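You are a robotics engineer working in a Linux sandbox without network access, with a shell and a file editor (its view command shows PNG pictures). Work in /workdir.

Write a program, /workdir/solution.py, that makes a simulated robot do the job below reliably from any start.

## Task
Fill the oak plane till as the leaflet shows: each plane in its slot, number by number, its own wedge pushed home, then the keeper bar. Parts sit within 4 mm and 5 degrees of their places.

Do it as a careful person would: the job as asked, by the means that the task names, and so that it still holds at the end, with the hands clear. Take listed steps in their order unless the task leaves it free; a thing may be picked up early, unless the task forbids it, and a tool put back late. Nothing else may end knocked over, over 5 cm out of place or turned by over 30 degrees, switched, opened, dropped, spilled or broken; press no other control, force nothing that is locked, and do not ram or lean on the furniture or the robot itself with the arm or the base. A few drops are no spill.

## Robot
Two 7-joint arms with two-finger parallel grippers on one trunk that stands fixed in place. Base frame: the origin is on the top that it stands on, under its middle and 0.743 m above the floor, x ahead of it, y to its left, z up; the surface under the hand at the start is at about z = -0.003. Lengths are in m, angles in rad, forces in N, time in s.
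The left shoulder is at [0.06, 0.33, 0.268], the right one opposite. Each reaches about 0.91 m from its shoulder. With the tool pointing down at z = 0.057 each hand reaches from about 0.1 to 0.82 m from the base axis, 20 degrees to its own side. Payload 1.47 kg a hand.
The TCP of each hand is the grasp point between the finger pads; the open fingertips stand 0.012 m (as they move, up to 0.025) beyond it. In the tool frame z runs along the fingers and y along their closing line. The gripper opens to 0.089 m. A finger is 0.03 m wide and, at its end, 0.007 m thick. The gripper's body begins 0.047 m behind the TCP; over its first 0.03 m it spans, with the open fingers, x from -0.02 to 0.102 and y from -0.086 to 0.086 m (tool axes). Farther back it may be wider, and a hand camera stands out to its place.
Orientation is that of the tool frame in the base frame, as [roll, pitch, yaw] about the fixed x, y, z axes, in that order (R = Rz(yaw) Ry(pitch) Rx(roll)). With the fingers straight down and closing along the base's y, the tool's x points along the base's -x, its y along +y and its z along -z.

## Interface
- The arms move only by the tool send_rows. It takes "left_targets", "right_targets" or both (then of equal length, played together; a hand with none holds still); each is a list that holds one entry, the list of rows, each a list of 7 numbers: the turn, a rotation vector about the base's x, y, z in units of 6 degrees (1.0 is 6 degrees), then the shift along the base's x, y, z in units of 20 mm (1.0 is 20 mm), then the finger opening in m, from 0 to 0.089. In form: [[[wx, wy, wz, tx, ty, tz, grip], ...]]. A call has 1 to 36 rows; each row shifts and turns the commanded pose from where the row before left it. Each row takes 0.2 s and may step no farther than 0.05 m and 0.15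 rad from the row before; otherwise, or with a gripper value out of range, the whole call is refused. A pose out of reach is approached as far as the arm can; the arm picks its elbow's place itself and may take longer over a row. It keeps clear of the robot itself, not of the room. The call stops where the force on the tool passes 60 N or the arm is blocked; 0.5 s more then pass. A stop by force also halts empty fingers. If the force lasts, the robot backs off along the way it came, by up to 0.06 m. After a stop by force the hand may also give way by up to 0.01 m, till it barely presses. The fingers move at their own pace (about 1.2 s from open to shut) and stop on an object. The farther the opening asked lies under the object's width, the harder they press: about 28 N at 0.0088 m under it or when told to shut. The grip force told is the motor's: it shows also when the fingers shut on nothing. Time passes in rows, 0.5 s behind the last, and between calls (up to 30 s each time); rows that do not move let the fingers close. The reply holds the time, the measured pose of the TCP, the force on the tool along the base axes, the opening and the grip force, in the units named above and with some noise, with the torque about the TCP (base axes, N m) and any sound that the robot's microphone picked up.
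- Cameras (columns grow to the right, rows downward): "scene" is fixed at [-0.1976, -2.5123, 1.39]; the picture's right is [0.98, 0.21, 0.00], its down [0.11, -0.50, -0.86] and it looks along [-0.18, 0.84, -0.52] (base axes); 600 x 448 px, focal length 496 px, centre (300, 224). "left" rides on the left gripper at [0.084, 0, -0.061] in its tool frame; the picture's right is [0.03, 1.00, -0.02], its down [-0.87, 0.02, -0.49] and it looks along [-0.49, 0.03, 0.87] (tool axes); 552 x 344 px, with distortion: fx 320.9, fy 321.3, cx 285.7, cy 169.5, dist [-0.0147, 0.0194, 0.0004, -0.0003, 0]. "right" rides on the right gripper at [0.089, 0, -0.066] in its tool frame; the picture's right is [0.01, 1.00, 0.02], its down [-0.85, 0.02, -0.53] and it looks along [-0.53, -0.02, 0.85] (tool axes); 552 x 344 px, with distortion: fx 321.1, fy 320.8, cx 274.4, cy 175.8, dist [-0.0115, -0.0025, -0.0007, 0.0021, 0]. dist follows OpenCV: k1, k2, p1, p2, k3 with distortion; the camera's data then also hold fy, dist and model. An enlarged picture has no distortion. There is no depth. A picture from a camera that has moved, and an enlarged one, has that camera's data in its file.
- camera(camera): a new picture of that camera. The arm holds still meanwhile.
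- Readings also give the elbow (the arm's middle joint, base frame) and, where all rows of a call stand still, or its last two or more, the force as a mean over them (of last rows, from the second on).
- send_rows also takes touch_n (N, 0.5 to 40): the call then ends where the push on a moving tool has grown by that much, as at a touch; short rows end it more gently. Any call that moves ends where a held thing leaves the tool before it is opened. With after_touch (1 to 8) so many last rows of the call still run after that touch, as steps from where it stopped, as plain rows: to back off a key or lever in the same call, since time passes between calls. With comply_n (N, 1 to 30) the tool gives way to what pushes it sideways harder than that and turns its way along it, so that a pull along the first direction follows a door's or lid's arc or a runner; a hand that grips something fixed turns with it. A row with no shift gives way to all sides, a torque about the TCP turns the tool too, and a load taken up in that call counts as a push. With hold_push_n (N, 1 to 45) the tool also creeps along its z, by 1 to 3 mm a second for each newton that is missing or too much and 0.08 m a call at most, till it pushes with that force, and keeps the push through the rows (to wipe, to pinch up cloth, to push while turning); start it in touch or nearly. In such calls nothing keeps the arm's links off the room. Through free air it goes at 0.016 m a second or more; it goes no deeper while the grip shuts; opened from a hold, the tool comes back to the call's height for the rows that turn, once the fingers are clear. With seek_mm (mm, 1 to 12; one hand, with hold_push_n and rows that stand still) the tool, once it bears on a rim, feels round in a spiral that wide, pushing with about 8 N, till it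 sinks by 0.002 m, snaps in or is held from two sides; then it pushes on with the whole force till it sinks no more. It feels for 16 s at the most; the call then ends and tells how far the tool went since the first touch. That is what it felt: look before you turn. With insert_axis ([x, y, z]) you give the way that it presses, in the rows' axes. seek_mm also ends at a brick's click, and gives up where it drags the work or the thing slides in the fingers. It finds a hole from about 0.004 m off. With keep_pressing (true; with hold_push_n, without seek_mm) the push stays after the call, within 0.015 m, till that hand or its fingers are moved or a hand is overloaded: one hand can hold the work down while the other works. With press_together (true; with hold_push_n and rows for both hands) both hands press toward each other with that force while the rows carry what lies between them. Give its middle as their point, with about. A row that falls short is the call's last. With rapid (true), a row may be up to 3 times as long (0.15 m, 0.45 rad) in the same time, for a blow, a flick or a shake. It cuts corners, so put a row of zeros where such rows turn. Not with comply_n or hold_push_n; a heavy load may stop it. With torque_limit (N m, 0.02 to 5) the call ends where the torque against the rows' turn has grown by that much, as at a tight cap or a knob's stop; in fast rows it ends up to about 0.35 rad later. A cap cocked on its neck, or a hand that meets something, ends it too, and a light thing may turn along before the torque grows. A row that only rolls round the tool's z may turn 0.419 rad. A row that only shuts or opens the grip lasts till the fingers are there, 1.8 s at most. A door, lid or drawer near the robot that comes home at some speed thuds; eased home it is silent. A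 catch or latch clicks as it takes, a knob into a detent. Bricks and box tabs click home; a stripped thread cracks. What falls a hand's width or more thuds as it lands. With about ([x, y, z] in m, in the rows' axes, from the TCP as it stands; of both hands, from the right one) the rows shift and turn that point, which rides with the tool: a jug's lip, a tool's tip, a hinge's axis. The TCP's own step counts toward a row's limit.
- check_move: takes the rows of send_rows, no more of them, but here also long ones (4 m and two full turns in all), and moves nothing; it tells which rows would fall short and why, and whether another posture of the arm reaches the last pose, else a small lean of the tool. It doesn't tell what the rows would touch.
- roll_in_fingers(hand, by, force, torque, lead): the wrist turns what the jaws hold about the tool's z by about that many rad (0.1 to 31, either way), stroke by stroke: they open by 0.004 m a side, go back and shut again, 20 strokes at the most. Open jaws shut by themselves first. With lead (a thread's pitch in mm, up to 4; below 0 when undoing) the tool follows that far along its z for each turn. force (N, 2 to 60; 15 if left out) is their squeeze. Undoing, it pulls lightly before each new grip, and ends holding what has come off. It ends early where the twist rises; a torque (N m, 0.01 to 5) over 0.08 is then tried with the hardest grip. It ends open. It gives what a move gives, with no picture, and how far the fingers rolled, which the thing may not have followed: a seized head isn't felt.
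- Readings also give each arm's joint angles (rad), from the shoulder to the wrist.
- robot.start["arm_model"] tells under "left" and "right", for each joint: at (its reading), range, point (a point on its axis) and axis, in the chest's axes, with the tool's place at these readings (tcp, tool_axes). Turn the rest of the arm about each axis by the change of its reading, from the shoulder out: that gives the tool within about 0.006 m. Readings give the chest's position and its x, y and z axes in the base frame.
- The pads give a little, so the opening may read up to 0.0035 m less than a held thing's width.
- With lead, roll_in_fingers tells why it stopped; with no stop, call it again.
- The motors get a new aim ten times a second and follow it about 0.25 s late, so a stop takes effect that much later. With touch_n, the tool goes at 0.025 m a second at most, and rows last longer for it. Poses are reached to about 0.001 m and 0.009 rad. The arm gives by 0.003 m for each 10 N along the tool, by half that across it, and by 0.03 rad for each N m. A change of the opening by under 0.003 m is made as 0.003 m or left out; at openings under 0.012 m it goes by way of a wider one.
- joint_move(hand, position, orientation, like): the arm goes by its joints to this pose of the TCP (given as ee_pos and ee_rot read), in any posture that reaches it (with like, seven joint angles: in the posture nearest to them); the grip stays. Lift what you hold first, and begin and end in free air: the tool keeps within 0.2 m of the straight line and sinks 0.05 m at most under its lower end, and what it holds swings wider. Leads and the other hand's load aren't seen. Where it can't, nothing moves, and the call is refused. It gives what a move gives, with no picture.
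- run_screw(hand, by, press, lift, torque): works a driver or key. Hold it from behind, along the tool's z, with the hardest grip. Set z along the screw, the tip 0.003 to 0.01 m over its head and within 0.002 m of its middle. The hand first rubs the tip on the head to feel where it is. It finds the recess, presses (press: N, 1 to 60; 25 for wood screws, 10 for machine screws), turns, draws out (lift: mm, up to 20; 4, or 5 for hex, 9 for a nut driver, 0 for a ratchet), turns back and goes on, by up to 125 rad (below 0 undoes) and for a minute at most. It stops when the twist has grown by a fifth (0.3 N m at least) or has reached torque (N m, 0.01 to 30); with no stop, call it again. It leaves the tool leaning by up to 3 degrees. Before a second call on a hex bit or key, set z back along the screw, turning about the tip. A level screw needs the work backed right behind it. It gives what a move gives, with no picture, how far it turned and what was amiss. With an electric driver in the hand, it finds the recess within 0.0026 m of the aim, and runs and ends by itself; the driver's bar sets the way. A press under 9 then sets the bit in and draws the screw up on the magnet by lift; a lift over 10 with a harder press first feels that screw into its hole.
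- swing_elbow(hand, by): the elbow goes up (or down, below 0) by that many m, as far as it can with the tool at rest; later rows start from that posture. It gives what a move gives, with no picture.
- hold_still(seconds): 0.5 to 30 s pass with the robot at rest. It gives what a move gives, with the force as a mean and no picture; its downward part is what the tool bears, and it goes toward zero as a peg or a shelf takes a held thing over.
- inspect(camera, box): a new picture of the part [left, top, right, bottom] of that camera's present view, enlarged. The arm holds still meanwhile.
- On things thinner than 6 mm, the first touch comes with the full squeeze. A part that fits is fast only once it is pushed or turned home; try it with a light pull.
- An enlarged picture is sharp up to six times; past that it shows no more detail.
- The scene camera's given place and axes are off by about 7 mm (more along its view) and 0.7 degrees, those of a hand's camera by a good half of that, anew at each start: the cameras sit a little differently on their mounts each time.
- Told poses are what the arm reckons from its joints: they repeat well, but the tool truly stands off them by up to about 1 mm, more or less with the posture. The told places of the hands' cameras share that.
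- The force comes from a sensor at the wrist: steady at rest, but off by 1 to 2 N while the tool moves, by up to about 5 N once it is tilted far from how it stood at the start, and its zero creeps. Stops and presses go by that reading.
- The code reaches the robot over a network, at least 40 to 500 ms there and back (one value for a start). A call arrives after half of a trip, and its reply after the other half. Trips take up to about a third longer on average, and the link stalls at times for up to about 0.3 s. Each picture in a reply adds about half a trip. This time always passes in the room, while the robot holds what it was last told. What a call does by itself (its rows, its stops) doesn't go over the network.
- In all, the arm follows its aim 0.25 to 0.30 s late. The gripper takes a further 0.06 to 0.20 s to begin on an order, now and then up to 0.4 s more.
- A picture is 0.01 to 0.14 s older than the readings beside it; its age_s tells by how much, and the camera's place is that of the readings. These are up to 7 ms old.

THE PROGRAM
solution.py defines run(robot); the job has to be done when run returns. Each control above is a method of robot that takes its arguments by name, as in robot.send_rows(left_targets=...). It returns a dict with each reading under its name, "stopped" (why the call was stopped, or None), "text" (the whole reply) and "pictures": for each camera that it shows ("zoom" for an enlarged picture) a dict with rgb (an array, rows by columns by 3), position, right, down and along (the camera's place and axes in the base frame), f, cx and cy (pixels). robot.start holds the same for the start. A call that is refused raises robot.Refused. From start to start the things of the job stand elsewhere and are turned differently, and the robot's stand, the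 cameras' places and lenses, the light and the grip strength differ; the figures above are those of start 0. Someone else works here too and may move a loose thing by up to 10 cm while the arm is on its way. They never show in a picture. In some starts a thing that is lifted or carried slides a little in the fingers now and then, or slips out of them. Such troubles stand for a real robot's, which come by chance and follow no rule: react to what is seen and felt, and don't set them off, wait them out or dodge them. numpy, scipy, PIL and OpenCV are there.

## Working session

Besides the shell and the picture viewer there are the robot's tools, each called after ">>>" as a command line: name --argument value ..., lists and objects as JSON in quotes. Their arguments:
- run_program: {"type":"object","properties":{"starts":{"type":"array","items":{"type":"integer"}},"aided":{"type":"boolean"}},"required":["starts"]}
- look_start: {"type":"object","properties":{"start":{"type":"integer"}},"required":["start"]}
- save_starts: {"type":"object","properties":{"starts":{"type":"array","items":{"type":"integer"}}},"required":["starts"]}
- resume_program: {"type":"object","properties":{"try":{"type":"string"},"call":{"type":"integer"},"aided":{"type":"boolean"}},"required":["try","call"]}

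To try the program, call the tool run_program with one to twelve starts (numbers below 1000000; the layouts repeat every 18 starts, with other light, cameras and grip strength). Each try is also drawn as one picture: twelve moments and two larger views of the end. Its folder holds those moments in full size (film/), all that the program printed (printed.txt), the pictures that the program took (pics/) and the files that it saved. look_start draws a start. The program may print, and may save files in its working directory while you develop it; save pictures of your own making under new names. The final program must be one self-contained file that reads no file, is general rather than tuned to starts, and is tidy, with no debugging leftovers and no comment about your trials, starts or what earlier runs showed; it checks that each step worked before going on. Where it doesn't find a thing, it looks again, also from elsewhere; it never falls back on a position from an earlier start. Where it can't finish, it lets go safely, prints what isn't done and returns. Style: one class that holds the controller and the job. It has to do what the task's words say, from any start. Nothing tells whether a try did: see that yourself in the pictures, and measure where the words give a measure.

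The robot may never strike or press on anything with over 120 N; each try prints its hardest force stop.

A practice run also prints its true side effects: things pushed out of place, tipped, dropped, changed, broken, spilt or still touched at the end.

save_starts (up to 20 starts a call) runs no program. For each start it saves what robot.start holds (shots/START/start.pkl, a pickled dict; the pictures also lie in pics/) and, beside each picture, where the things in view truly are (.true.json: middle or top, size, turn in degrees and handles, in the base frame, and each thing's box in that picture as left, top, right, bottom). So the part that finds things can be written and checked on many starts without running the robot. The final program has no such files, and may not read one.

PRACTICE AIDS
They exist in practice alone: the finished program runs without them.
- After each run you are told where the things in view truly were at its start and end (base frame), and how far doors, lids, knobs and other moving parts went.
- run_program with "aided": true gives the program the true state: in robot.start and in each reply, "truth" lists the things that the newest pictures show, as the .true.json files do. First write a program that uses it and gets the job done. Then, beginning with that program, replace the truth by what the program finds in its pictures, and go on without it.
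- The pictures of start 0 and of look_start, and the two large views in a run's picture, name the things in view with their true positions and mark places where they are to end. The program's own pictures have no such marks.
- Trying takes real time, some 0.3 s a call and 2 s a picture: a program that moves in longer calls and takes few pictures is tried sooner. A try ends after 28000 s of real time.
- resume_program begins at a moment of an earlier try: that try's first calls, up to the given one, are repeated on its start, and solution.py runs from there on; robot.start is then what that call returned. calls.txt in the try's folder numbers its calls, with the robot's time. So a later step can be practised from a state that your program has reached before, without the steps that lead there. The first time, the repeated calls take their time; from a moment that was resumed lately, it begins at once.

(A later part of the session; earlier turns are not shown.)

View /workdir/runs/047_start31/film.png

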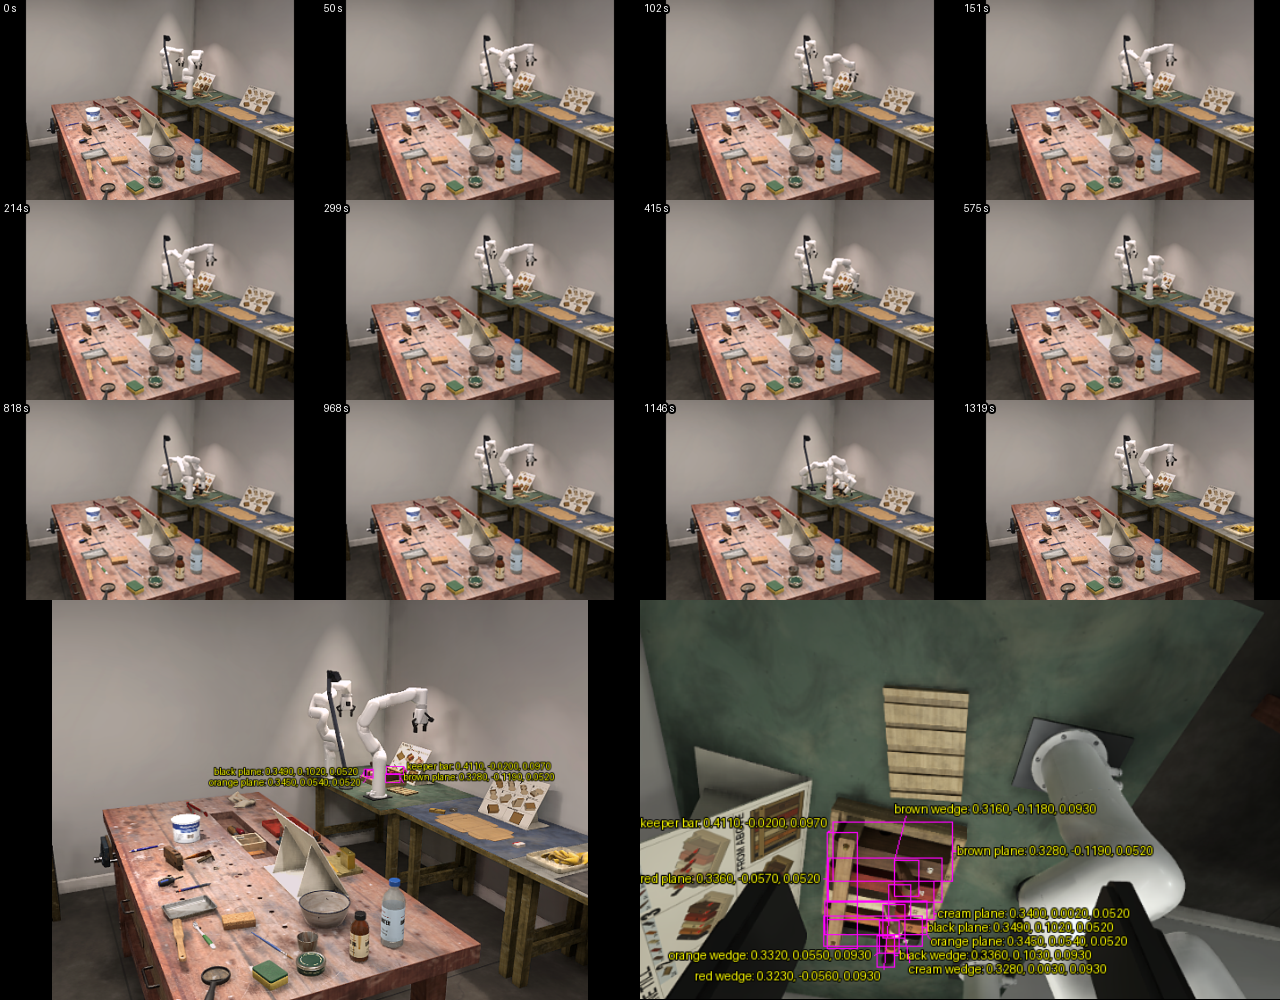

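```bash
cd /workdir && cp -r src dev/src_047 && cat src/a_geometry.py
```

```text
"""Fills the oak plane till: the five planes, their wedges, then the keeper bar.

Things are found by fitting edge models of them to the pictures of the hand cameras. Poses are
4 x 4 matrices in the base frame. The drawings are in mm at nominal size; their common scale,
the height of the top and the errors of the cameras are measured anew at each start.
"""
import itertools
from contextlib import contextmanager, suppress
from functools import partial
from types import SimpleNamespace as Record

import cv2
import numpy as np
from scipy.spatial.transform import Rotation

MM = 0.001
DEG = np.pi / 180
HANDS = ("left", "right")
UP = np.array([0.0, 0.0, 1.0])
DOWN = np.diag([-1.0, 1.0, -1.0])
ABOUT = np.diag([-1.0, -1.0, 1.0, 1.0])
WIDE_OPEN = 0.089
MAST = (-0.06, 0.0)
REACH = 0.85
CEILING = 0.3
LEAST_ELBOW_BEND = 0.95
LEAST_WRIST_BEND = 0.3
MOST_FOREARM_TWIST = 2.1
HOVER = 0.022
LIFT = 0.04
GIVE = 0.0003
WALL_MARGIN = 0.005
OVERHANG = 0.03
UPPER_ARM_SPHERES = 4
HAND_SPHERES = 7
ATTEMPTS = 12

# The share of a thing's edges that a picture has to show: where it is expected, elsewhere, and to look no further.
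SEEN = {"plane": 0.5, "wedge": 0.5, "keeper": 0.5, "till": 0.4}
LIKELY = 0.62
SURE = 0.7

# The score, of edges and colour together, that counts as a find.
FOUND = 0.72

# From where the free hand watches a part go in: distance, yaw from straight across, and tilt.
VIEWS = {"plane": (0.3, 0, 45), "wedge": (0.28, 15, 50), "keeper": (0.36, 35, 45)}

# How a part may stand at its place: shares of its way in still to go, cants about its tip, and the spread of a fit.
SEATINGS = dict.fromkeys(("plane", "keeper"), ((0, 0.35, 0.7), (0,), (1.5, 0.4, 3, 0.3, 2, 0.2)))
SEATINGS["wedge"] = (np.arange(0, 0.95, 0.07), (0, 3, -3, 6, 9, 12), (2, 0.3, 0.7, 0, 0.7, 0.2))

# Grips: their places along the part (mm), depths (mm) and leans (degrees), each with how little it is liked.
LEANS = dict.fromkeys(range(-30, 31, 15), 0)
GRIPS = {"plane": ({along: abs(along) / 20 for along in range(-60, 61, 12)}, {24: 0, 18: 0.7, 13: 2.5, 6: 5}, LEANS),
         "wedge": ({4: 0, 22: 2, 38: 4}, {13: 0}, dict.fromkeys(range(-40, 51, 10), 0)),
         "blade": ({40: 0, 55: 0.5, 70: 1.5}, {13: 0, 8: 2}, {0: 0, 15: 0, 30: 0, -15: 3, -30: 3, -45: 3}),
         "head": ({2: 0, 12: 1, 32: 1.5, 45: 2.5}, {15: 0, 13: 0.7, 9: 2, 6: 3.5}, {0: 0, 15: 2, -15: 2, 30: 3, -30: 3}),
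         "keeper": ({along: abs(along) / 12 for along in range(-80, 81, 20)}, {18: 0, 9: 2}, LEANS)}

# Planes: x runs from the heel, which bears the number, to the toe; z = 0 is the sole.
COLOURS = ("black", "orange", "cream", "red", "brown")
PLANE_WIDTHS = (20, 25, 30, 35, 40)
PLANE_HEIGHT = 68
MORTISE = (-24.0, -8.8)
ESCAPEMENT = (20, 23)
BED_MOUTH = -22.0
BED_ANGLE = 55 * DEG

# Wedges: x runs from the middle of the head to the tip; z = 0 is the edge that lies on the bed.
WEDGE_WIDTHS = (8, 9.5, 11, 12.5, 14)
WEDGE_REACH = 108
HEAD_RADIUS = 11
HOME_DEPTH = 62.3
GROOVE_FLOOR = 8
GROOVE_PITCH = 42
REST_TOP = 14

# Till: x runs from the numbered rail to the pins, y to the left; z = 0 is its foot.
SLOT_X = 3.2
SLOT_Y = (108.0, 64.0, 15.0, -39.0, -98.0)
SLOT_FLOOR = 20
TILL_RIM = 42
POST_TOP = 88.7
PIN = (71.2, 128.8, 112)
KEEPER_HEIGHT = 14

# How parts may lie: rolls and pitches (degrees), heights of the lowest point (mm), and the spread of a fit.
STANDING = Record(rolls=(0,), pitches=(0,), heights=(0,), spread=(2, 2, 0.5, 0, 0, 1))
SHELVED = Record(rolls=(0,), pitches=(0,), heights=(0, GROOVE_FLOOR), spread=STANDING.spread)
FALLEN = Record(rolls=(0, 90, -90, 180), pitches=(0,), spread=STANDING.spread,
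                heights=(0, GROOVE_FLOOR, REST_TOP, TILL_RIM, SLOT_FLOOR + PLANE_HEIGHT))
LEANING = Record(rolls=range(-150, 181, 30), pitches=(0, 8, -8, 20, -20), heights=(0, REST_TOP), spread=(2, 2, 4, 8, 4, 1))

# Colours against the green mat, as logarithms (red / green, green / blue, brightness), and their spread.
TINTS = {"black": ((0.21, -0.11, -0.7), (0.05, 0.08, 0.42)), "orange": ((0.55, 0.26, 0.05), (0.08, 0.17, 0.4)),
         "cream": ((0.24, 0.0, 0.55), (0.05, 0.07, 0.35)), "red": ((0.8, -0.02, -0.1), (0.11, 0.18, 0.3)),
         "brown": ((0.38, 0.01, -0.12), (0.06, 0.1, 0.3)), "oak": ((0.32, 0.08, 0.3), (0.05, 0.08, 0.3)),
         "paper": ((0.16, -0.22, 0.7), (0.06, 0.1, 0.3)), "mat": ((0, 0, 0), (0.05, 0.08, 0.4))}


# ---------------------------------------------------------------- geometry

def turn(vector):
    return cv2.Rodrigues(np.asarray(vector, float))[0]


def turn_of(matrix):
    return cv2.Rodrigues(matrix[:3, :3])[0].ravel()


def frame(position=(0, 0, 0), rotation=np.eye(3)):
    pose = np.eye(4)
    pose[:3, :3] = rotation
    pose[:3, 3] = position
    return pose


def level(position, yaw):
    return frame(position, turn(yaw * UP))


def moved(pose, shift):
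    return frame(pose[:3, 3] + shift, pose[:3, :3])


def raised(pose, height):
    return moved(pose, max(height - pose[2, 3], 0) * UP)


def close(first, second, millimetres, degrees):
    difference = inverse(first) @ second
    return norm(difference[:3, 3]) < millimetres * MM and norm(turn_of(difference)) < degrees * DEG


def inverse(pose):
    return np.linalg.inv(pose)


def apply(pose, points):
    return np.asarray(points) @ pose[:3, :3].T + pose[:3, 3]


def heading(pose):
    return np.arctan2(pose[1, 0], pose[0, 0])


def wrap(angle):
    return (angle + np.pi) % (2 * np.pi) - np.pi


def norm(vectors):
    return np.linalg.norm(vectors, axis=-1)


def nudge(change):
    """A pose from three shifts and a rotation vector."""
    return frame(change[:3], turn(change[3:6]))


def pointing(yaw, lean=0.0):
    """The tool's orientation: its camera trails along yaw, and its fingers lean ahead by lean."""
    return turn(yaw * UP) @ turn([0, -lean, 0]) @ DOWN


def lean_and_yaw(pose):
    """Splits the tool's orientation into a lean from straight down (rotation vector) and a yaw."""
    axis = np.cross(-UP, pose[:3, 2])
    lean = axis / max(norm(axis), 1e-9) * np.arctan2(norm(axis), -pose[2, 2])
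    return lean, heading(turn(-lean) @ pose[:3, :3] @ DOWN)


def between(start, goal, step, angle=0.14, spin=0.0, bow=0.0, eased=False):
    """Tool poses along a line, ends included. It may bow out along x; the yaw turns by the angle nearest to spin."""
    (lean, yaw), (last_lean, last_yaw) = lean_and_yaw(start), lean_and_yaw(goal)
    shift, tip, spin = (goal - start)[:3, 3], last_lean - lean, spin + wrap(last_yaw - yaw - spin)
    count = max(norm(abs(shift) + [np.pi * abs(bow), 0, 0]) / step, (norm(tip) + abs(spin)) / angle, 0.5)
    shares = np.linspace(0, 1, int(np.ceil(count)) + 1)
    if eased:
        shares = np.r_[0, np.cumsum(np.convolve(np.diff(shares), np.ones(3) / 3))]
    return np.array([frame(start[:3, 3] + t * shift + [bow * np.sin(np.pi * t), 0, 0],
                           turn(lean + t * tip) @ pointing(yaw + t * spin)) for t in shares])


def way_out(tool):
    """The most upward direction in which the fingers slide off what lies between them."""
    way = UP - tool[2, 1] * tool[:3, 1]
    return way / norm(way)


def as_spheres(points):
    return np.c_[points, np.zeros(len(points))]


def other_hand(hand):
    return HANDS[1 - HANDS.index(hand)]


def roomy(legs, at_ends, wanted):
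    """Whether legs keep the wanted room from each obstacle.

    An obstacle that is nearer at their ends may stay so, and then half the room will do for the others.
    """
    least = np.minimum(at_ends - MM, np.clip(at_ends.min() - MM, wanted / 2, wanted))
    return all((leg.room >= least).all() for leg in legs)


@contextmanager
def imagining(things, pose):
    """Lets moves be planned as if things lay at another pose or, with None, were gone."""
    real = [thing.pose for thing in things]
    for thing in things:
        thing.pose = pose
    try:
        yield
    finally:
        for thing, pose in zip(things, real):
            thing.pose = pose


def carried(poses, spheres):
    """Where spheres that ride with the tool are at each of its poses."""
    centres = spheres[:, :3] @ poses[:, :3, :3].transpose(0, 2, 1) + poses[:, None, :3, 3]
    return np.dstack([centres, np.tile(spheres[:, 3], (len(poses), 1))])


# ---------------------------------------------------------------- shapes

def rectangle(left, right, low, high):
    return [(left, low), (right, low), (right, high), (left, high)]


def arc(x, y, radius, first, last, count):
    angles = np.linspace(first, last, count) * DEG
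    return [(x + radius * np.cos(a), y + radius * np.sin(a)) for a in angles]


def prism(outline, axis, low, high):
    """A convex, anticlockwise outline drawn out along an axis.

    Gives its edges (two ends and the normals of the two faces) and its bounding planes.
    """
    corners = np.insert(np.array(outline, float), axis, 0, axis=1)
    sides = np.roll(outline, -1, axis=0) - np.array(outline)
    normals = np.insert(sides[:, ::-1] * [1, -1] / norm(sides)[:, None], axis, 0, axis=1)
    along = np.eye(3)[axis]
    low, high = sorted((low, high))
    edges = []
    for i, (a, b) in enumerate(zip(corners, np.roll(corners, -1, axis=0))):
        edges.append([a + low * along, b + low * along, normals[i], -along])
        edges.append([a + high * along, b + high * along, normals[i], along])
        edges.append([a + low * along, a + high * along, normals[i], normals[i - 1]])
    planes = np.vstack([np.c_[normals, (normals * corners).sum(1)], [*along, high], [*-along, -low]])
    return np.array(edges), planes


def box(x, y, z):
    return prism(rectangle(*sorted(x), *sorted(y)), 2, *z)


def marking(outline, axis, height):
    """The rim of a hole in the face that lies at that height along the axis."""
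    corners = np.insert(np.array(outline, float), axis, height, axis=1)
    normal = np.eye(3)[axis] * np.sign(height)
    return np.array([[a, b, normal, normal / 2] for a, b in zip(corners, np.roll(corners, -1, axis=0))])


def make_shape(prisms, markings=(), scale=1.0, step=10):
    """Joins prisms into a shape in metres: long lines, short edges, convex solids and points inside."""
    lines = np.concatenate([edges for edges, _ in prisms] + list(markings))
    pieces = []
    for a, b, first, second in lines:
        cuts = np.linspace(a, b, int(np.ceil(norm(b - a) / step)) + 1)
        pieces += [[p, q, first, second] for p, q in zip(cuts, cuts[1:])]
    edges = np.array(pieces)
    for _, planes in prisms:
        for out, back in ((2, 3), (3, 2)):
            beside = edges[:, :2].mean(1) + 0.3 * edges[:, out] - 0.05 * edges[:, back]
            edges = edges[(beside @ planes[:, :3].T > planes[:, 3]).any(1)]
    edges[:, :2] *= scale * MM
    lines[:, :2] *= scale * MM
    points = edges[:, :2].mean(1)
    low, high = lines[:, 0].min(0), lines[:, 0].max(0)
    solids = [planes * [1, 1, 1, scale * MM] for _, planes in prisms]
    inside = low + (high - low) * (np.arange(1, 200)[:, None] * [0.8192, 0.6710, 0.5497] % 1)
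    return Record(edges=edges, lines=lines, points=points, middle=(low + high) / 2, size=high - low,
                  solids=solids, core=inside[clearance(inside, solids) < -1.5 * MM][:24])


def till_shape(scale):
    rim, floor, neck = TILL_RIM, SLOT_FLOOR, TILL_RIM - 4
    front, back, side = SLOT_X - 96.4, SLOT_X + 96.4, 138
    prisms = [box((-114.3, 114.3), (-side, side), (0, floor)),
              prism([(-114.3, floor), (front, floor), (front, neck), (front - 2.5, rim), (-114.3, rim)],
                    1, -side, side),
              prism([(back, floor), (114.3, floor), (114.3, rim), (back + 2.5, rim), (back, neck)],
                    1, -side, side)]
    slots = [(y - width / 2 - 0.8, y + width / 2 + 0.8) for y, width in zip(SLOT_Y, PLANE_WIDTHS)]
    for right, left in zip([s[1] for s in slots] + [-side], [side] + [s[0] for s in slots]):
        outline = [(right, floor), (left, floor)]
        outline += [(left, rim)] if left == side else [(left, neck), (left - 2.5, rim)]
        outline += [(right, rim)] if right == -side else [(right + 2.5, rim), (right, neck)]
        prisms.append(prism(outline, 0, front, back))
    for sign in (1, -1):
        prisms.append(box((PIN[0] - 12, PIN[0] + 12), (sign * 121.8, sign * 136.3), (rim, POST_TOP)))
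        prisms.append(prism(arc(PIN[0], sign * PIN[1], 4, 0, 336, 15), 2, POST_TOP, PIN[2] - 2.5))
    floors = [marking(rectangle(front, back, *slot), 2, floor) for slot in slots]
    return make_shape(prisms, floors, scale, step=20)


def plane_shape(index, scale):
    half, slit, top = PLANE_WIDTHS[index] / 2, WEDGE_WIDTHS[index] / 2 + 0.55, PLANE_HEIGHT
    outline = [(-95, 0), (95, 0)] + arc(87, top - 8, 8, 0, 90, 5) + arc(-81, top - 14, 14, 90, 180, 5)
    holes = [marking(rectangle(*MORTISE, -slit, slit), 2, top)]
    holes += [marking(arc(*ESCAPEMENT, 10, 0, 315, 8), 1, y) for y in (half, -half)]
    return make_shape([prism(outline, 1, -half, half)], holes, scale, step=14)


def wedge_shape(index, scale):
    half = WEDGE_WIDTHS[index] / 2
    outlines = ([(25.3, 0), (WEDGE_REACH, 0), (WEDGE_REACH, 1.9), (25.3, 16.4)], rectangle(0, 25.3, 0, 11.4),
                arc(0, HEAD_RADIUS, HEAD_RADIUS, -90, 247.5, 16))
    return make_shape([prism(outline, 1, -half, half) for outline in outlines], scale=scale)


def keeper_shape(scale):
    outline = (arc(139, 8, 4, 0, 90, 5) + arc(-139, 8, 4, 90, 180, 5)
               + arc(-139, -8, 4, 180, 270, 5) + arc(139, -8, 4, 270, 360, 5))
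    holes = [marking(arc(x, 0, 4.8, 0, 330, 12), 2, z)
             for x in (PIN[1], -PIN[1]) for z in (KEEPER_HEIGHT, -0.01)]
    return make_shape([prism(outline, 2, 0, KEEPER_HEIGHT)], holes, scale, step=16)


def leaflet_shape(_scale):
    """The leaflet on its stand, which has one size; x runs from its lower edge to the back."""
    return make_shape([prism([(0, 0), (193, 0), (135, 265)], 1, -210, 210)], step=30)


def fingertip(opening):
    """How far the fingertips stand beyond the TCP: the fingers swing on links."""
    return np.sqrt(0.055 ** 2 - (opening / 2 - 0.009) ** 2) - 0.030


def finger_shape(opening):
    """The front ends of the fingers in the tool frame: a pad on a plate, either side."""
    tip, gap = fingertip(opening) / MM, opening / MM / 2
    prisms = []
    for half, end, radius, inner, outer in ((15, tip - 1, 2.5, 0.1, 1.4), (16, tip, 3, 1.4, 7.1)):
        outline = ([(-half, tip - 20), (half, tip - 20)] + arc(half - radius, end - radius, radius, 0, 90, 5)
                   + arc(radius - half, end - radius, radius, 90, 180, 5))
        prisms += [prism(outline, 1, sign * (gap + inner), sign * (gap + outer)) for sign in (1, -1)]
    shape = make_shape(prisms, step=4.1)
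    shape.edges = shape.edges[shape.points[:, 2] > (tip - 19) * MM]
    return shape


def finger_boxes(opening):
    """Boxes that cover the fingers in a picture."""
    tip, gap = fingertip(opening), opening / 2
    return [box((-0.017, 0.018), (sign * (gap - 0.0005), sign * (gap + thick)), (-0.07, end))
            for sign in (1, -1) for thick, end in ((0.009, tip + 0.001), (0.016, tip - 0.010), (0.04, tip - 0.04))]


def finger_solids(opening):
    return [planes for _, planes in finger_boxes(opening)]


def hand_spheres(opening, camera):
    """Spheres (x, y, z, radius) in the tool frame that stand for the fingers, gripper and camera."""
    tip, gap = fingertip(opening), opening / 2
    half = [(x, y, tip - depth, 0) for depth in np.arange(0, 0.051, 0.005)
            for x in np.linspace(-1, 1, 5) * (0.016 if depth else 0.014) for y in (gap, gap + 0.007 + 0.5 * depth)]
    half += [(x, gap + 0.016, tip - depth, 0) for depth in (0.008, 0.013) for x in (-0.008, 0, 0.008)]
    half += [(x, gap + 0.038, tip - depth, 0) for depth in (0.055, 0.07) for x in (-0.018, 0.018)]
    half += [(0, gap + 0.024, tip - 0.061, 0.02), (0, gap / 2 + 0.035, -0.075, 0.024), (0, 0.02, -0.1, 0.04)]
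    middle = [(0, 0, -0.135, 0.042), (0, 0, -0.17, 0.044), (0, 0, -0.205, 0.047), (0, 0, -0.24, 0.052),
              (-0.045, 0, -0.1, 0.026), (*apply(camera, [0, 0, -0.008]), 0.02), (0.07, 0, -0.1, 0.018)]
    return np.vstack([half, np.array(half) * [1, -1, 1, 1], middle])


def arm_spheres(poses, places, radii=(0.055, 0.055, 0.055)):
    """Coarse spheres along an upper arm, forearm, wrist and hand, for each of the arm's postures."""
    links = ((1, 2, UPPER_ARM_SPHERES), (3, 5, 7), (5, 6, 2))
    arm = [np.insert(np.linspace(places[:, a], places[:, b], count, axis=1), 3, radius, axis=2)
           for (a, b, count), radius in zip(links, radii)]
    hand = np.array([(0, 0, -0.24, 0.05), (0, 0, -0.17, 0.045), (0, 0, -0.11, 0.05), (0.085, 0, -0.075, 0.025),
                     (0, 0.04, -0.055, 0.03), (0, -0.04, -0.055, 0.03), (0, 0, -0.01, 0.025)])
    return np.hstack(arm + [carried(poses, hand)])


def housing_spheres(places, outward):
    """Spheres where the forearm juts out beside the elbow and in beside the wrist; outward are the joints' axes."""
    line = np.linspace(places[:, 3], places[:, 5], 5, axis=1)
    centres = np.hstack([line[:, :3] + 0.085 * outward[:, 3:4], line[:, 3:] - 0.05 * outward[:, 5:6]])
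    return np.insert(centres, 3, 0.055, axis=2)


def clearance(points, solids):
    """How far each point lies outside the solids, or a little less; below zero inside."""
    return np.min([(points @ s[:, :3].T - s[:, 3]).max(-1) for s in solids], axis=0)


def hidden(points, eye, solids):
    """Which points have one of the solids between them and the eye."""
    blocked = np.zeros(len(points), bool)
    for planes in solids:
        near = points @ planes[:, :3].T - planes[:, 3] + 0.2 * MM
        far = eye @ planes[:, :3].T - planes[:, 3] + 0.2 * MM
        crossing = near / (near - far - 1e-12)
        enters = np.where(near > far, crossing, 0).max(1).clip(0, None)
        blocked |= enters < np.where(near <= far, crossing, 1).min(1).clip(None, 1)
    return blocked
```

```bash
cd /workdir && cat src/b_pictures.py
```

```text
# ---------------------------------------------------------------- pictures

def told_pose(picture):
    axes = np.array([picture["right"], picture["down"], picture["along"]]).T
    return frame(picture["position"], Rotation.from_matrix(axes).as_matrix())


def make_view(picture, **details):
    """A picture freed of distortion and grain, with its camera's data."""
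    focal = np.array([picture["f"], picture.get("fy", picture["f"])], np.float32)
    centre = np.array([picture["cx"], picture["cy"]], np.float32) - 0.5
    image = np.asarray(picture["rgb"], np.float32)
    if "dist" in picture:
        lens = np.array([[focal[0], 0, centre[0]], [0, focal[1], centre[1]], [0, 0, 1]], float)
        maps = cv2.initUndistortRectifyMap(lens, np.array(picture["dist"]), None, lens, image.shape[1::-1], cv2.CV_32FC1)
        image = cv2.remap(image, *maps, cv2.INTER_CUBIC, borderMode=cv2.BORDER_REPLICATE).clip(0, 255)
    return Record(image=cv2.GaussianBlur(image, (0, 0), 0.7), focal=focal, centre=centre,
                  told=told_pose(picture), **details)


def project(view, points):
    """Pixels of points that are given in the camera's frame."""
    return points[..., :2] / np.maximum(points[..., 2:], 1e-3) * view.focal + view.centre


def in_picture(view, pixels):
    return ((pixels > 3) & (pixels < np.array(view.image.shape[1::-1]) - 4)).all(-1)


def sample(image, pixels):
    grid = pixels.reshape(-1, pixels.shape[-2], 2).astype(np.float32)
    values = cv2.remap(image, grid, None, cv2.INTER_LINEAR, borderMode=cv2.BORDER_REPLICATE)
    return values.reshape(pixels.shape[:-1] + image.shape[2:])


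def greenness(colours):
    return np.log(colours + 10) @ [-0.5, 1, -0.5]


def unobstructed(view, points, screens):
    """Which points of the camera's frame are seen; screens are solids with their poses there."""
    seen = in_picture(view, project(view, points))
    for solids, pose in screens:
        back = inverse(pose)
        seen[seen] = ~hidden(apply(back, points[seen]), back[:3, 3], solids)
    return seen


def facing(edges, eye):
    """Which edges show from the eye: creases on the near side, rounded faces at their outline."""
    sides = np.einsum("ij,ikj->ik", eye - edges[:, :2].mean(1), edges[:, 2:]) > 0
    rounded = (edges[:, 2] * edges[:, 3]).sum(1) > 0.9
    return np.where(rounded, sides[:, 0] ^ sides[:, 1], sides.any(1))


def visible_edges(view, shape, pose, screens):
    """The ends of the short edges that are seen of a shape at that pose in the camera's frame."""
    eye = inverse(pose)[:3, 3]
    ends = shape.edges[facing(shape.edges, eye), :2]
    pixels = project(view, apply(pose, ends))
    ends = ends[in_picture(view, pixels).all(1) & (norm(pixels[:, 1] - pixels[:, 0]) > 0.7)]
    ends = ends[~hidden(ends.mean(1), eye, shape.solids)]
    return ends[unobstructed(view, apply(pose, ends.reshape(-1, 3)), screens).reshape(-1, 2).all(1)]


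def firmness(contrast):
    """From a relative change of colour per pixel to a belief in an edge, 0 to 1."""
    return contrast ** 2 / (contrast ** 2 + 0.035 ** 2)


def scan(view, pixels, reach):
    """Looks for edges of the picture across each short edge, up to reach pixels either way.

    Edges of a rare direction, such as the ends of a long part, get more weight.
    """
    run = pixels[:, 1] - pixels[:, 0]
    normals = run[:, ::-1] * [-1, 1] / norm(run)[:, None]
    steps = np.arange(-np.ceil(reach) - 2, np.ceil(reach) + 3)
    along = np.linspace(0.1, 0.9, 7)[:, None, None]
    grid = pixels[:, :1, None] + run[:, None, None] * along + normals[:, None, None] * steps[:, None]
    profile = sample(view.image, grid).mean(1)
    slope = norm(profile[:, 2:] - profile[:, :-2]) / 2
    before, here, after = slope[:, :-2], slope[:, 1:-1], slope[:, 2:]
    peak = (here > before) & (here >= after)
    offsets = steps[2:-2] + peak * 0.5 * (before - after) / np.minimum(before - 2 * here + after, -1e-6)
    weights = np.minimum(norm(run), 6) / 6
    directions = normals.T * weights @ normals / weights.sum() + 0.1 * np.eye(2)
    return Record(normals=normals, offsets=offsets, lengths=norm(run),
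                  weights=weights * 0.7 * (normals @ inverse(directions) * normals).sum(1),
                  belief=peak * firmness(here / (profile[:, 2:-2].mean(2) + 25)))


def best_shift(scans, slopes, random):
    """A random search for the change of parameters that lays most edges on edges of the pictures."""
    count = slopes[0].shape[1]
    tries = np.zeros((1, count))
    for width in (1.2, 0.4, 0.15):
        tries = np.repeat(tries, 600 // len(tries), axis=0)
        tries[1:] += width * random.standard_normal((len(tries) - 1, count))
        score, total = np.zeros(len(tries)), 0.0
        for found, slope in zip(scans, slopes):
            size = found.belief.shape[1]
            blur = max(0.8, 0.25 * width * np.median(norm(slope)))
            table = cv2.GaussianBlur(found.belief, (0, 1), blur) * blur * 2.5
            columns = np.rint(tries @ slope.T + size // 2).astype(int).clip(0, size - 1)
            score += np.minimum(table, 1)[np.arange(len(slope)), columns] @ found.weights
            total += found.weights.sum()
        tries = tries[np.argsort(0.002 * (tries ** 2).sum(1) - score / total)[:12]]
    return tries[0]


def align(place, spread, reaches, searches=0):
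    """Finds the parameters that lay shapes on their pictures.

    place(parameters) lists (view, shape, pose in the camera's frame, screens); spread is how far
    each parameter is expected to be off. Random searches come first, then one robust
    least-squares step for each reach, the distance in mm within which an edge is looked for.
    """
    spread = np.asarray(spread, float)
    basis = np.diag(spread)[spread > 0]
    state = np.zeros(len(basis))
    random = np.random.default_rng(0)
    for reach in [None] * searches + list(reaches):
        nudged = [place(state @ basis + 1e-3 * row) for row in basis]
        scans, slopes, rows = [], [], []
        for k, (view, shape, pose, screens) in enumerate(place(state @ basis)):
            ends = visible_edges(view, shape, pose, screens)
            if len(ends) < 3:
                continue
            points = apply(pose, ends)
            pixels = project(view, points)
            motion = np.stack([project(view, apply(n[k][2], ends)).mean(1) - pixels.mean(1) for n in nudged], 1) * 1e3
            if reach is None:
                span = min(3 * np.sqrt((motion ** 2).sum((1, 2))).mean() + 2, 150)
            else:
                span = max(1.6, reach * MM * view.focal[0] / points[..., 2].mean())
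            found = scan(view, pixels, span)
            scans.append(found)
            slopes.append((motion * found.normals[:, None]).sum(2))
            nearest = np.arange(len(ends)), (found.belief * np.exp(-(found.offsets / span) ** 2)).argmax(1)
            weights = found.belief[nearest] * np.minimum(found.lengths, 12) / 12
            rows.append(np.c_[found.offsets[nearest], weights, np.full(len(ends), span / 2)])
        if not scans:
            break
        if reach is None:
            state += best_shift(scans, slopes, random)
            continue
        slope, (offsets, weights, tolerance) = np.vstack(slopes), np.vstack(rows).T
        step = np.zeros_like(state)
        for _ in range(5):
            weighted = slope.T * weights / (1 + ((slope @ step - offsets) / tolerance) ** 2) ** 2
            step = np.linalg.solve(weighted @ slope + np.eye(len(state)), weighted @ offsets - state)
        state += step
    return state @ basis


def support(placed, tolerance=1.0):
    """The share of the visible edges that the pictures show within tolerance mm, and their amount."""
    found_weight, total = 0.0, 0.0
    for view, shape, pose, screens in placed:
        points = apply(pose, visible_edges(view, shape, pose, screens))
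        if len(points):
            span = max(1.0, tolerance * MM * view.focal[0] / points[..., 2].mean())
            found = scan(view, project(view, points), 2 * span)
            found_weight += (found.belief * np.exp(-0.5 * (found.offsets / span) ** 2)).max(1) @ found.weights
            total += found.weights.sum()
    return found_weight / (total + 3), total


def better(usual, other):
    """Of two fits the usual one, unless the pictures show clearly more of the other."""
    return other if other.evidence > usual.evidence + 0.03 else usual


def prepare_search(view):
    """Adds the picture's straight lines, its edges in eight directions and its likeness to each colour."""
    tone = np.log(view.image + 20)
    red, green, blue = cv2.split(tone)
    segments = [np.zeros((0, 2, 2))]
    for channel in (130 * (tone.mean(2) - 3.7), 128 + 300 * (red - green), 128 + 250 * (green - blue)):
        lines = cv2.createLineSegmentDetector(quant=1.0).detect(channel.clip(0, 255).astype(np.uint8))[0]
        if lines is not None:
            segments.append(lines.reshape(-1, 2, 2))
    view.segments = np.concatenate(segments)
    smooth = cv2.GaussianBlur(view.image, (0, 0), 0.8)
    shade = 8 * (smooth.mean(2, keepdims=True) + 25)
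    across, down = (cv2.Sobel(smooth, cv2.CV_32F, *order) / shade for order in ((1, 0), (0, 1)))
    slopes = [norm(np.cos(a) * across + np.sin(a) * down) for a in np.arange(8, dtype=np.float32) * np.pi / 8]
    view.edge_maps = np.array([cv2.dilate(firmness((slopes[k - 4] - slopes[k]).clip(0, None)), np.ones((3, 3)))
                               for k in range(8)])
    tint = np.log(view.image + 5) @ np.array([[1, -1, 0], [0, 1, -1], [1 / 3] * 3], np.float32).T
    green = greenness(view.image)
    tint -= np.median(tint[green >= min(0.6 * np.percentile(green, 97), green.max())], axis=0)
    view.likeness = {colour: np.exp(-(tint - np.float32(middle)) ** 2 @ np.float32(spread) ** -2 / 8)
                     for colour, (middle, spread) in TINTS.items()}
    return view


def rays_of_lines(view, camera):
    """The directions, in the base frame, to both ends of the picture's straight lines."""
    rays = np.dstack([(view.segments - view.centre) / view.focal, np.ones((len(view.segments), 2))])
    rays = rays @ camera[:3, :3].T
    return rays[(rays[..., 2] < -0.3).all(1)]


def poses_on_lines(view, camera, shape, rest, step):
    """Poses, resting like rest, in which a long edge of the shape lies on a line of the picture."""
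    rays, eye, places = rays_of_lines(view, camera), camera[:3, 3], [np.zeros((0, 3))]
    lengths = norm(shape.lines[:, 1] - shape.lines[:, 0])
    for line in shape.lines[lengths > 0.8 * lengths.max()]:
        ends, normals = apply(rest, line[:2]), line[2:] @ rest[:3, :3].T
        length = norm((ends[1] - ends[0])[:2])
        for pair in (rays, rays[:, ::-1]):
            hits = eye[:2] + pair[..., :2] * ((ends[:, 2] - eye[2]) / pair[..., 2])[..., None]
            hits = hits @ [1, 1j]
            seen = abs(hits[:, 1] - hits[:, 0])
            way = (hits[:, 1] - hits[:, 0]) / seen
            spin = way * length / ((ends[1] - ends[0]) @ [1, 1j, 0])
            toward = (eye @ [1, 1j, 0] - hits.mean(1)) / spin
            toward = np.c_[toward.real, toward.imag, np.full(len(toward), eye[2] - ends[0, 2])]
            keep = (seen > 0.3 * length) & (seen < 1.7 * length) & (toward @ normals.T > 0).any(1)
            slides = np.arange(-0.4 * length, 0.4 * length, step)
            origin = (hits.mean(1) - spin * (ends.mean(0) @ [1, 1j, 0]))[:, None] + way[:, None] * slides
            keep = keep[:, None] & (abs(slides) < abs(length - seen)[:, None] / 2 + 2 * step)
            places.append(np.c_[origin[keep].real, origin[keep].imag, np.angle(spin)[keep.nonzero()[0]]])
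    places = np.vstack(places)
    places = places[np.unique(np.rint(places / (step / 2, step / 2, 0.02)) @ [1e7, 1e3, 1], return_index=True)[1]]
    poses = np.tile(np.eye(4), (len(places), 1, 1))
    poses[:, 0, 0] = poses[:, 1, 1] = np.cos(places[:, 2])
    poses[:, 1, 0], poses[:, 0, 1] = np.sin(places[:, 2]), -np.sin(places[:, 2])
    poses[:, :2, 3] = places[:, :2]
    return poses @ rest


def pixels_at(view, poses, points):
    """The pixels of a shape's points for each of many poses in the camera's frame."""
    poses, points = poses.astype(np.float32), points.astype(np.float32)
    return project(view, points @ poses[:, :3, :3].transpose(0, 2, 1) + poses[:, None, :3, 3])


def cells(view, pixels):
    column, row = np.moveaxis((pixels + 0.5).clip(0, np.array(view.image.shape[1::-1], np.float32) - 1), -1, 0)
    return row.astype(int), column.astype(int)


def tint_votes(view, poses, thing):
    """For each pose how many points of the thing show in its colour, and how many are in view."""
    cell = cells(view, pixels_at(view, poses, thing.shape.core))
    return np.array([(view.likeness[thing.colour][cell] * view.free[cell]).sum(1), view.free[cell].sum(1)])


def edge_votes(view, poses, thing):
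    """For each pose how many edges of the thing show in the picture, and how many should."""
    edges = thing.shape.edges[(thing.shape.edges[:, 2] * thing.shape.edges[:, 3]).sum(1) < 0.9]
    edges = edges[np.random.default_rng(0).permutation(len(edges))[:120]]
    first, second = (pixels_at(view, poses, edges[:, k]) for k in (0, 1))
    run, cell = second - first, cells(view, (first + second) / 2)
    direction = np.rint(np.arctan2(run[..., 1], run[..., 0]) * 8 / np.pi).astype(int) % 8
    eyes = inverse(poses)[:, :3, 3]
    front = [eyes @ edges[:, k].T > (edges[:, 0] * edges[:, k]).sum(1) for k in (2, 3)]
    weights = (front[0] | front[1]) * view.free[cell] * np.minimum(np.hypot(run[..., 0], run[..., 1]), 6) / 6
    return np.array([(view.edge_maps[(direction, *cell)] * weights).sum(1), weights.sum(1)])
```

```bash
cd /workdir && cat src/c_arms.py
```

```text
# ---------------------------------------------------------------- the robot and its job

class TillFiller:
    """Controls both arms and does the job. A step that fails raises RuntimeError and is tried anew."""

    def __init__(self, robot):
        self.robot = robot
        self.readings = robot.start
        self.chest = np.array(robot.start["chest position"])
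        self.arms = {hand: Record(**{key: np.array(value) for key, value in robot.start["arm_model"][hand].items()})
                     for hand in HANDS}
        self.mounts = {hand: inverse(self.tool(hand)) @ told_pose(robot.start["pictures"][hand]) for hand in HANDS}
        self.camera_errors = {hand: np.eye(4) for hand in HANDS}
        self.openings = {hand: WIDE_OPEN for hand in HANDS}
        self.aims = {hand: self.tool(hand) for hand in HANDS}
        self.held = {hand: None for hand in HANDS}
        self.parked = {hand: False for hand in HANDS}
        self.shunned = {hand: [] for hand in HANDS}
        self.supposed = {}
        self.top, self.walls = -0.003, []
        self.first_views, self.finger_views, self.mat_views = [], [], []
        self.till = self.new_thing("oak", "till", till_shape)
        self.leaflet = self.new_thing("paper", "leaflet", leaflet_shape)
        self.planes = [self.new_thing(colour, "plane", plane_shape, i) for i, colour in enumerate(COLOURS)]
        self.wedges = [self.new_thing(colour, "wedge", wedge_shape, i) for i, colour in enumerate(COLOURS)]
        self.keeper = self.new_thing("oak", "keeper", keeper_shape)
        self.parts = self.planes + self.wedges + [self.keeper]
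        self.things = self.parts + [self.till, self.leaflet]
        self.set_scale(1.0)

    @staticmethod
    def new_thing(colour, kind, drawing, index=None):
        return Record(name=f"{colour} {kind}", kind=kind, index=index, colour=colour,
                      draw=drawing if index is None else partial(drawing, index),
                      pose=None, near=None, in_hand=None, done=False, tight=False, tried=[], misses=0)

    def set_scale(self, scale):
        self.scale, self.unit = scale, scale * MM
        for thing in self.things:
            thing.shape = thing.draw(scale)

    # ------------------------------------------------------------ readings and kinematics

    def tool(self, hand):
        rotation = Rotation.from_euler("xyz", self.readings[f"{hand}_ee_rot"])
        return frame(self.readings[f"{hand}_ee_pos"], rotation.as_matrix())

    def joints(self, hand):
        return np.array(self.readings[f"{hand}_joint angles"])

    def force(self, hand):
        return np.array(self.readings.get(f"{hand}_mean force", self.readings[f"{hand}_contact_force"]))

    def gap(self, hand):
        return self.readings[f"{hand}_gripper_width"]

    def chain(self, hand, joints):
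        """The tool's pose, and a point on each joint's axis and its direction."""
        arm, pose, points, axes = self.arms[hand], frame(self.chest), [], []
        for point, axis, angle in zip(arm.point, arm.axis, joints - arm.at):
            points.append(apply(pose, point))
            axes.append(pose[:3, :3] @ axis)
            rotation = turn(axis * angle)
            pose = pose @ frame(point - rotation @ point, rotation)
        return pose @ frame(arm.tcp, arm.tool_axes.T), np.array(points), np.array(axes)

    def track(self, hand, joints, poses, moving=np.ones(7)):
        """The joint angles with which the arm would follow the poses, or None."""
        angles = []
        for goal in poses:
            for _ in range(8):
                pose, points, axes = self.chain(hand, joints)
                error = np.r_[goal[:3, 3] - pose[:3, 3], 0.3 * turn_of(goal[:3, :3] @ pose[:3, :3].T)]
                if norm(error) < 0.3 * MM:
                    break
                jacobian = np.vstack([np.cross(axes, pose[:3, 3] - points).T, 0.3 * axes.T]) * moving
                joints = joints + jacobian.T @ np.linalg.solve(jacobian @ jacobian.T + 1e-4 * np.eye(6), error)
            else:
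                return None
            angles.append(joints)
        return np.array(angles)

    def posture(self, hand, goal):
        """The joint angles that reach a pose with the elbow up, or None."""
        arm = self.arms[hand]
        wrist = apply(goal, [0, 0, -0.25]) - arm.point[0]
        joints = np.array([np.sign(arm.axis[0, 2]) * np.arctan2(wrist[1], wrist[0]), 0, 0, 2, 0, np.pi - 2, 0])
        spin = lean_and_yaw(goal)[1] - lean_and_yaw(self.chain(hand, joints)[0])[1]
        joints[6] = -np.sign(arm.axis[6] @ arm.tool_axes[2]) * spin
        way = between(self.chain(hand, joints)[0], goal, 0.15, angle=0.5)
        angles = self.track(hand, joints, way, moving=np.arange(7) != 2)
        return None if angles is None else wrap(angles[-1])

    # ------------------------------------------------------------ planning

    def body(self, hand, opening, load=None, in_hand=None):
        """Spheres in the tool frame for a hand and what it carries."""
        spheres = hand_spheres(opening, self.mounts[hand])
        if load is None:
            return spheres
        return np.vstack([spheres, as_spheres(apply(in_hand, load.shape.points))])

    def present_body(self, hand):
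        load = self.held[hand]
        return self.body(hand, max(self.gap(hand), self.openings[hand]), load, load and load.in_hand)

    def rooms(self, spheres, ignored=(), wall_margin=WALL_MARGIN):
        """How far each sphere in the base frame is from each obstacle: the top, the walls and the things."""
        centres, radii = spheres[..., :3], spheres[..., 3]
        distances = [centres[..., 2] - self.top + 3 * MM] + [centres @ wall[:3] - wall[3] - wall_margin for wall in self.walls]
        for thing in self.things:
            if thing.pose is None or any(thing is other for other in ignored):
                continue
            local = apply(inverse(self.pose_of(thing)), centres)
            distance = norm((abs(local - thing.shape.middle) - thing.shape.size / 2).clip(0, None))
            near = distance - radii < 0.03
            distance[near] = clearance(local[near], thing.shape.solids)
            distances.append(distance)
        return np.array(distances) - radii

    def room(self, spheres, ignored=(), wall_margin=WALL_MARGIN):
        return self.rooms(spheres, ignored, wall_margin).min(0)

    @contextmanager
    def supposing(self, hand, joints):
        """Lets the other arm's moves be planned as if this one stood at these joint angles."""
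        self.supposed = {hand: joints}
        try:
            yield
        finally:
            self.supposed = {}

    def own_room(self, hand, poses, places, body):
        """How far the forearm, the hand and its load stay from the robot's columns, mast and other arm."""
        other = other_hand(hand)
        fixed = [(*self.arms[side].point[0, :2], z, 0.068) for side in HANDS for z in np.arange(0, 0.3, 0.04)]
        fixed += [(*MAST, z, 0.06) for z in np.arange(0, 0.8, 0.05)]
        other_pose, other_places, _ = self.chain(other, self.supposed.get(other, self.joints(other)))
        spheres = np.vstack([fixed, arm_spheres(other_pose[None], other_places[None], (0.125, 0.075, 0.06))[0]])
        coarse = body[(body[:, 3] > 0) | (np.arange(len(body)) % 7 == 0)]
        moving = np.hstack([arm_spheres(poses, places)[:, UPPER_ARM_SPHERES:], carried(poses, coarse)])[:, :, None]
        return (norm(moving[..., :3] - spheres[:, :3]) - moving[..., 3] - spheres[:, 3]).min((1, 2))

    def leg(self, hand, angles, body, ignored, curve=None):
        """A stretch of a move through these joint angles with its room from each obstacle, or None."""
        if angles is None:
            return None
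        poses, places, axes = map(np.array, zip(*(self.chain(hand, joints) for joints in angles)))
        limits = self.arms[hand].range
        slack = np.minimum(angles - limits[:, 0], limits[:, 1] - angles).min(1)
        apart = self.own_room(hand, poses, places, body)
        if slack[-1] < 0.04 or slack.min() < min(0, slack[0] - 0.01) or apart.min() < min(0, apart[0] - 5 * MM):
            return None
        if any(close(pose, poses[-1], 15, 8) for pose in self.shunned[hand]):
            return None
        spheres = np.hstack([carried(poses, body), arm_spheres(poses, places)[:, :-HAND_SPHERES],
                             housing_spheres(places, axes * np.sign(self.arms[hand].point[0, 1]))])
        room = self.rooms(spheres, [*ignored, self.held[hand]]).min(2).T
        return Record(goal=poses[-1], joints=angles[-1], apart=apart[-1], room=room, curve=curve)

    def stance(self, hand, pose, body, ignored=()):
        """The arm holding its tool at a pose, as a leg; None if it can't do so without touching anything."""
        joints = self.posture(hand, pose)
        if (joints is None or joints[3] < LEAST_ELBOW_BEND or abs(joints[4]) > MOST_FOREARM_TWIST
                or joints[5] < LEAST_WRIST_BEND):
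            return None
        leg = self.leg(hand, joints[None], body, ignored)
        return leg if leg and leg.room.min() > 0 and leg.apart > 5 * MM else None

    def line(self, hand, joints, goal, body, ignored=(), **curve):
        """A leg on which the tool follows a line to the goal."""
        angles = self.track(hand, joints, between(self.chain(hand, joints)[0], goal, 0.015, **curve))
        return self.leg(hand, angles, body, ignored, curve)

    def swing(self, hand, joints, last, body, ignored):
        """A leg on which the joints turn evenly to the last angles."""
        count = int(abs((last - joints) * [4, 4, 3, 4, 2, 2, 1]).max() / 0.15) + 2
        return self.leg(hand, np.linspace(joints, last, count), body, ignored)

    def crossings(self, hand, joints, goal, body, load):
        """Ways across to the goal, each a list of legs: by the joints with an empty hand, else level."""
        last = self.posture(hand, goal)
        if last is None:
            return
        if not load:
            yield [self.swing(hand, joints, last, body, [])]
        short_way = wrap(lean_and_yaw(goal)[1] - lean_and_yaw(self.chain(hand, joints)[0])[1])
        for bow, spin in itertools.product((0, -0.07, -0.14, 0.07), (short_way, short_way - np.copysign(2 * np.pi, short_way))):
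            yield [self.line(hand, joints, goal, body, [load], bow=bow, spin=spin)]
        hub = self.posture(hand, frame([0.33, 0.6 * self.arms[hand].point[0, 1], goal[2, 3]], pointing(np.pi)))
        stops = [joints, np.r_[hub[:6], joints[6]], np.r_[hub[:6], last[6]], last]
        yield [self.swing(hand, a, b, body, [load]) for a, b in zip(stops, stops[1:])]

    def route(self, hand, joints, goal, body, load=None):
        """Legs that lead from these joint angles to the goal, if possible up, across and down; or None."""
        start, there = self.chain(hand, joints)[0], self.stance(hand, goal, body, [load])
        if not there or there.room.min() < 2 * MM:
            return None
        lowest = min((body[:, :3] @ pose[2, :3] - body[:, 3]).min() for pose in (start, goal))
        height = max(start[2, 3], self.top + 0.1 - lowest if norm((goal - start)[:2, 3]) > 0.05 else 0)
        heights = np.unique(np.minimum(height + np.array([0, 0.025, 0.05, 0.08, 0.12, 0.18]), CEILING))
        for outward, cramped, height in itertools.product((0, 0.1), (False, True), heights):
            rise = self.line(hand, joints, moved(raised(start, height), [outward, 0, 0]), body, [load])
            if not rise or not roomy([rise], rise.room[0], 0.012):
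                continue
            for legs in filter(all, self.crossings(hand, rise.joints, raised(goal, height), body, load)):
                at_ends = np.minimum(legs[0].room[0], legs[-1].room[-1])
                if at_ends.min() < 0.021 and not cramped:
                    break
                if roomy(legs, at_ends, 0.02):
                    descent = self.line(hand, legs[-1].joints, goal, body, [load])
                    if descent and roomy([descent], there.room[0], 0.012):
                        return [rise, *legs, descent]
        direct = None if load else self.swing(hand, joints, there.joints, body, [])
        return [direct] if direct and direct.room.min() > 0.025 else None

    # ------------------------------------------------------------ moving

    def rows(self, hand, poses):
        poses = [self.aims[hand], *poses]
        return [np.r_[turn_of(b[:3, :3] @ a[:3, :3].T) / (6 * DEG), (b - a)[:3, 3] / 0.02, self.openings[hand]].tolist()
                for a, b in zip(poses, poses[1:])]

    def note(self, hand, reply, aim):
        """Keeps the readings, and the commanded pose, which the arm meets only to about a millimetre."""
        self.readings = reply
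        miss = inverse(aim) @ self.tool(hand)
        shift, spin = (error * max(0.2, 1 - play / (norm(error) + 1e-9))
                       for error, play in ((miss[:3, 3], 1.2 * MM), (turn_of(miss), 0.01)))
        self.aims[hand] = self.tool(hand) if reply["stopped"] else aim @ frame(shift, turn(spin))
        self.parked[hand] = False
        load = self.held[hand]
        if load and (self.gap(hand) < 3 * MM or "left the tool" in (reply["stopped"] or "")):
            self.forget(load)
            self.held[hand] = None
            raise RuntimeError(f"the {load.name} slipped out of the {hand} hand")
        return reply["stopped"]

    def send(self, hand, poses, **options):
        """Moves the tool through the poses, a row each. Tells why it was stopped, if it was."""
        for part in np.array_split(poses, -(-len(poses) // 36)):
            reply = self.robot.send_rows(**{f"{hand}_targets": [self.rows(hand, part)]}, **options)
            if self.note(hand, reply, part[-1]):
                break
        return self.readings["stopped"]

    def glide(self, hand, goal, step=0.012, **options):
        """A straight move. Tells why it was stopped, if it was."""
        return self.send(hand, between(self.aims[hand], goal, step)[1:], **options)

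    def move(self, hand, goal, rest=0):
        """A straight move through free air, and so many rows at rest."""
        poses = [*between(self.aims[hand], goal, 0.012)[1:], *[goal] * rest]
        if self.send(hand, poses) or not close(self.tool(hand), goal, 6, 3):
            raise RuntimeError(f"the {hand} arm didn't get there: {self.readings['stopped'] or 'it fell short'}")

    def swing_to(self, hand, leg):
        with suppress(self.robot.Refused):
            reply = self.robot.joint_move(
                hand=hand, position=leg.goal[:3, 3].tolist(), like=leg.joints.tolist(),
                orientation=Rotation.from_matrix(leg.goal[:3, :3]).as_euler("xyz").tolist())
            return self.note(hand, reply, leg.goal)
        return None

    def follow(self, hand, legs):
        """Goes along the legs and tells whether the arm got there. A goal that it declines is shunned."""
        for leg in legs:
            if close(self.aims[hand], leg.goal, 2, 1) and abs(leg.joints - self.joints(hand)).max() < 0.2:
                continue
            if leg.curve is None:
                stopped = self.swing_to(hand, leg)
            else:
                step = 0.04 if leg.room.min() > 0.015 else 0.015
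                stopped = self.send(hand, between(self.aims[hand], leg.goal, step, eased=True, **leg.curve)[1:])
            if stopped or not close(self.tool(hand), leg.goal, 6, 3):
                self.shunned[hand].append(leg.goal)
                if stopped:
                    raise RuntimeError(f"the {hand} arm didn't get there: {stopped}")
                return False
        return True

    def go(self, hand, goal):
        """Goes to a pose if it can be reached freely, and tells whether it was."""
        legs = self.route(hand, self.joints(hand), goal, self.present_body(hand), self.held[hand])
        return legs is not None and self.follow(hand, legs)

    def travel(self, hand, goals):
        """Goes to the first of these poses that can be reached freely."""
        if not any(self.go(hand, goal) for goal in goals):
            self.shunned[hand].clear()
            raise RuntimeError(f"the {hand} arm has no free way")

    def set_fingers(self, hand, opening):
        if self.openings[hand] != opening:
            self.openings[hand] = float(np.clip(opening, 0, WIDE_OPEN))
            self.send(hand, [self.aims[hand]])

    def parking(self, hand):
        side = self.arms[hand].point[0, 1]
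        return [frame([0.27, side * out, 0.48], pointing(-np.sign(side) * 100 * DEG)) for out in (1.5, 1.3, 1.1, 0.9)]

    def park(self, hand):
        """Takes a hand up and out of the way."""
        if not self.parked[hand]:
            self.travel(hand, self.parking(hand))
            self.parked[hand] = True
```

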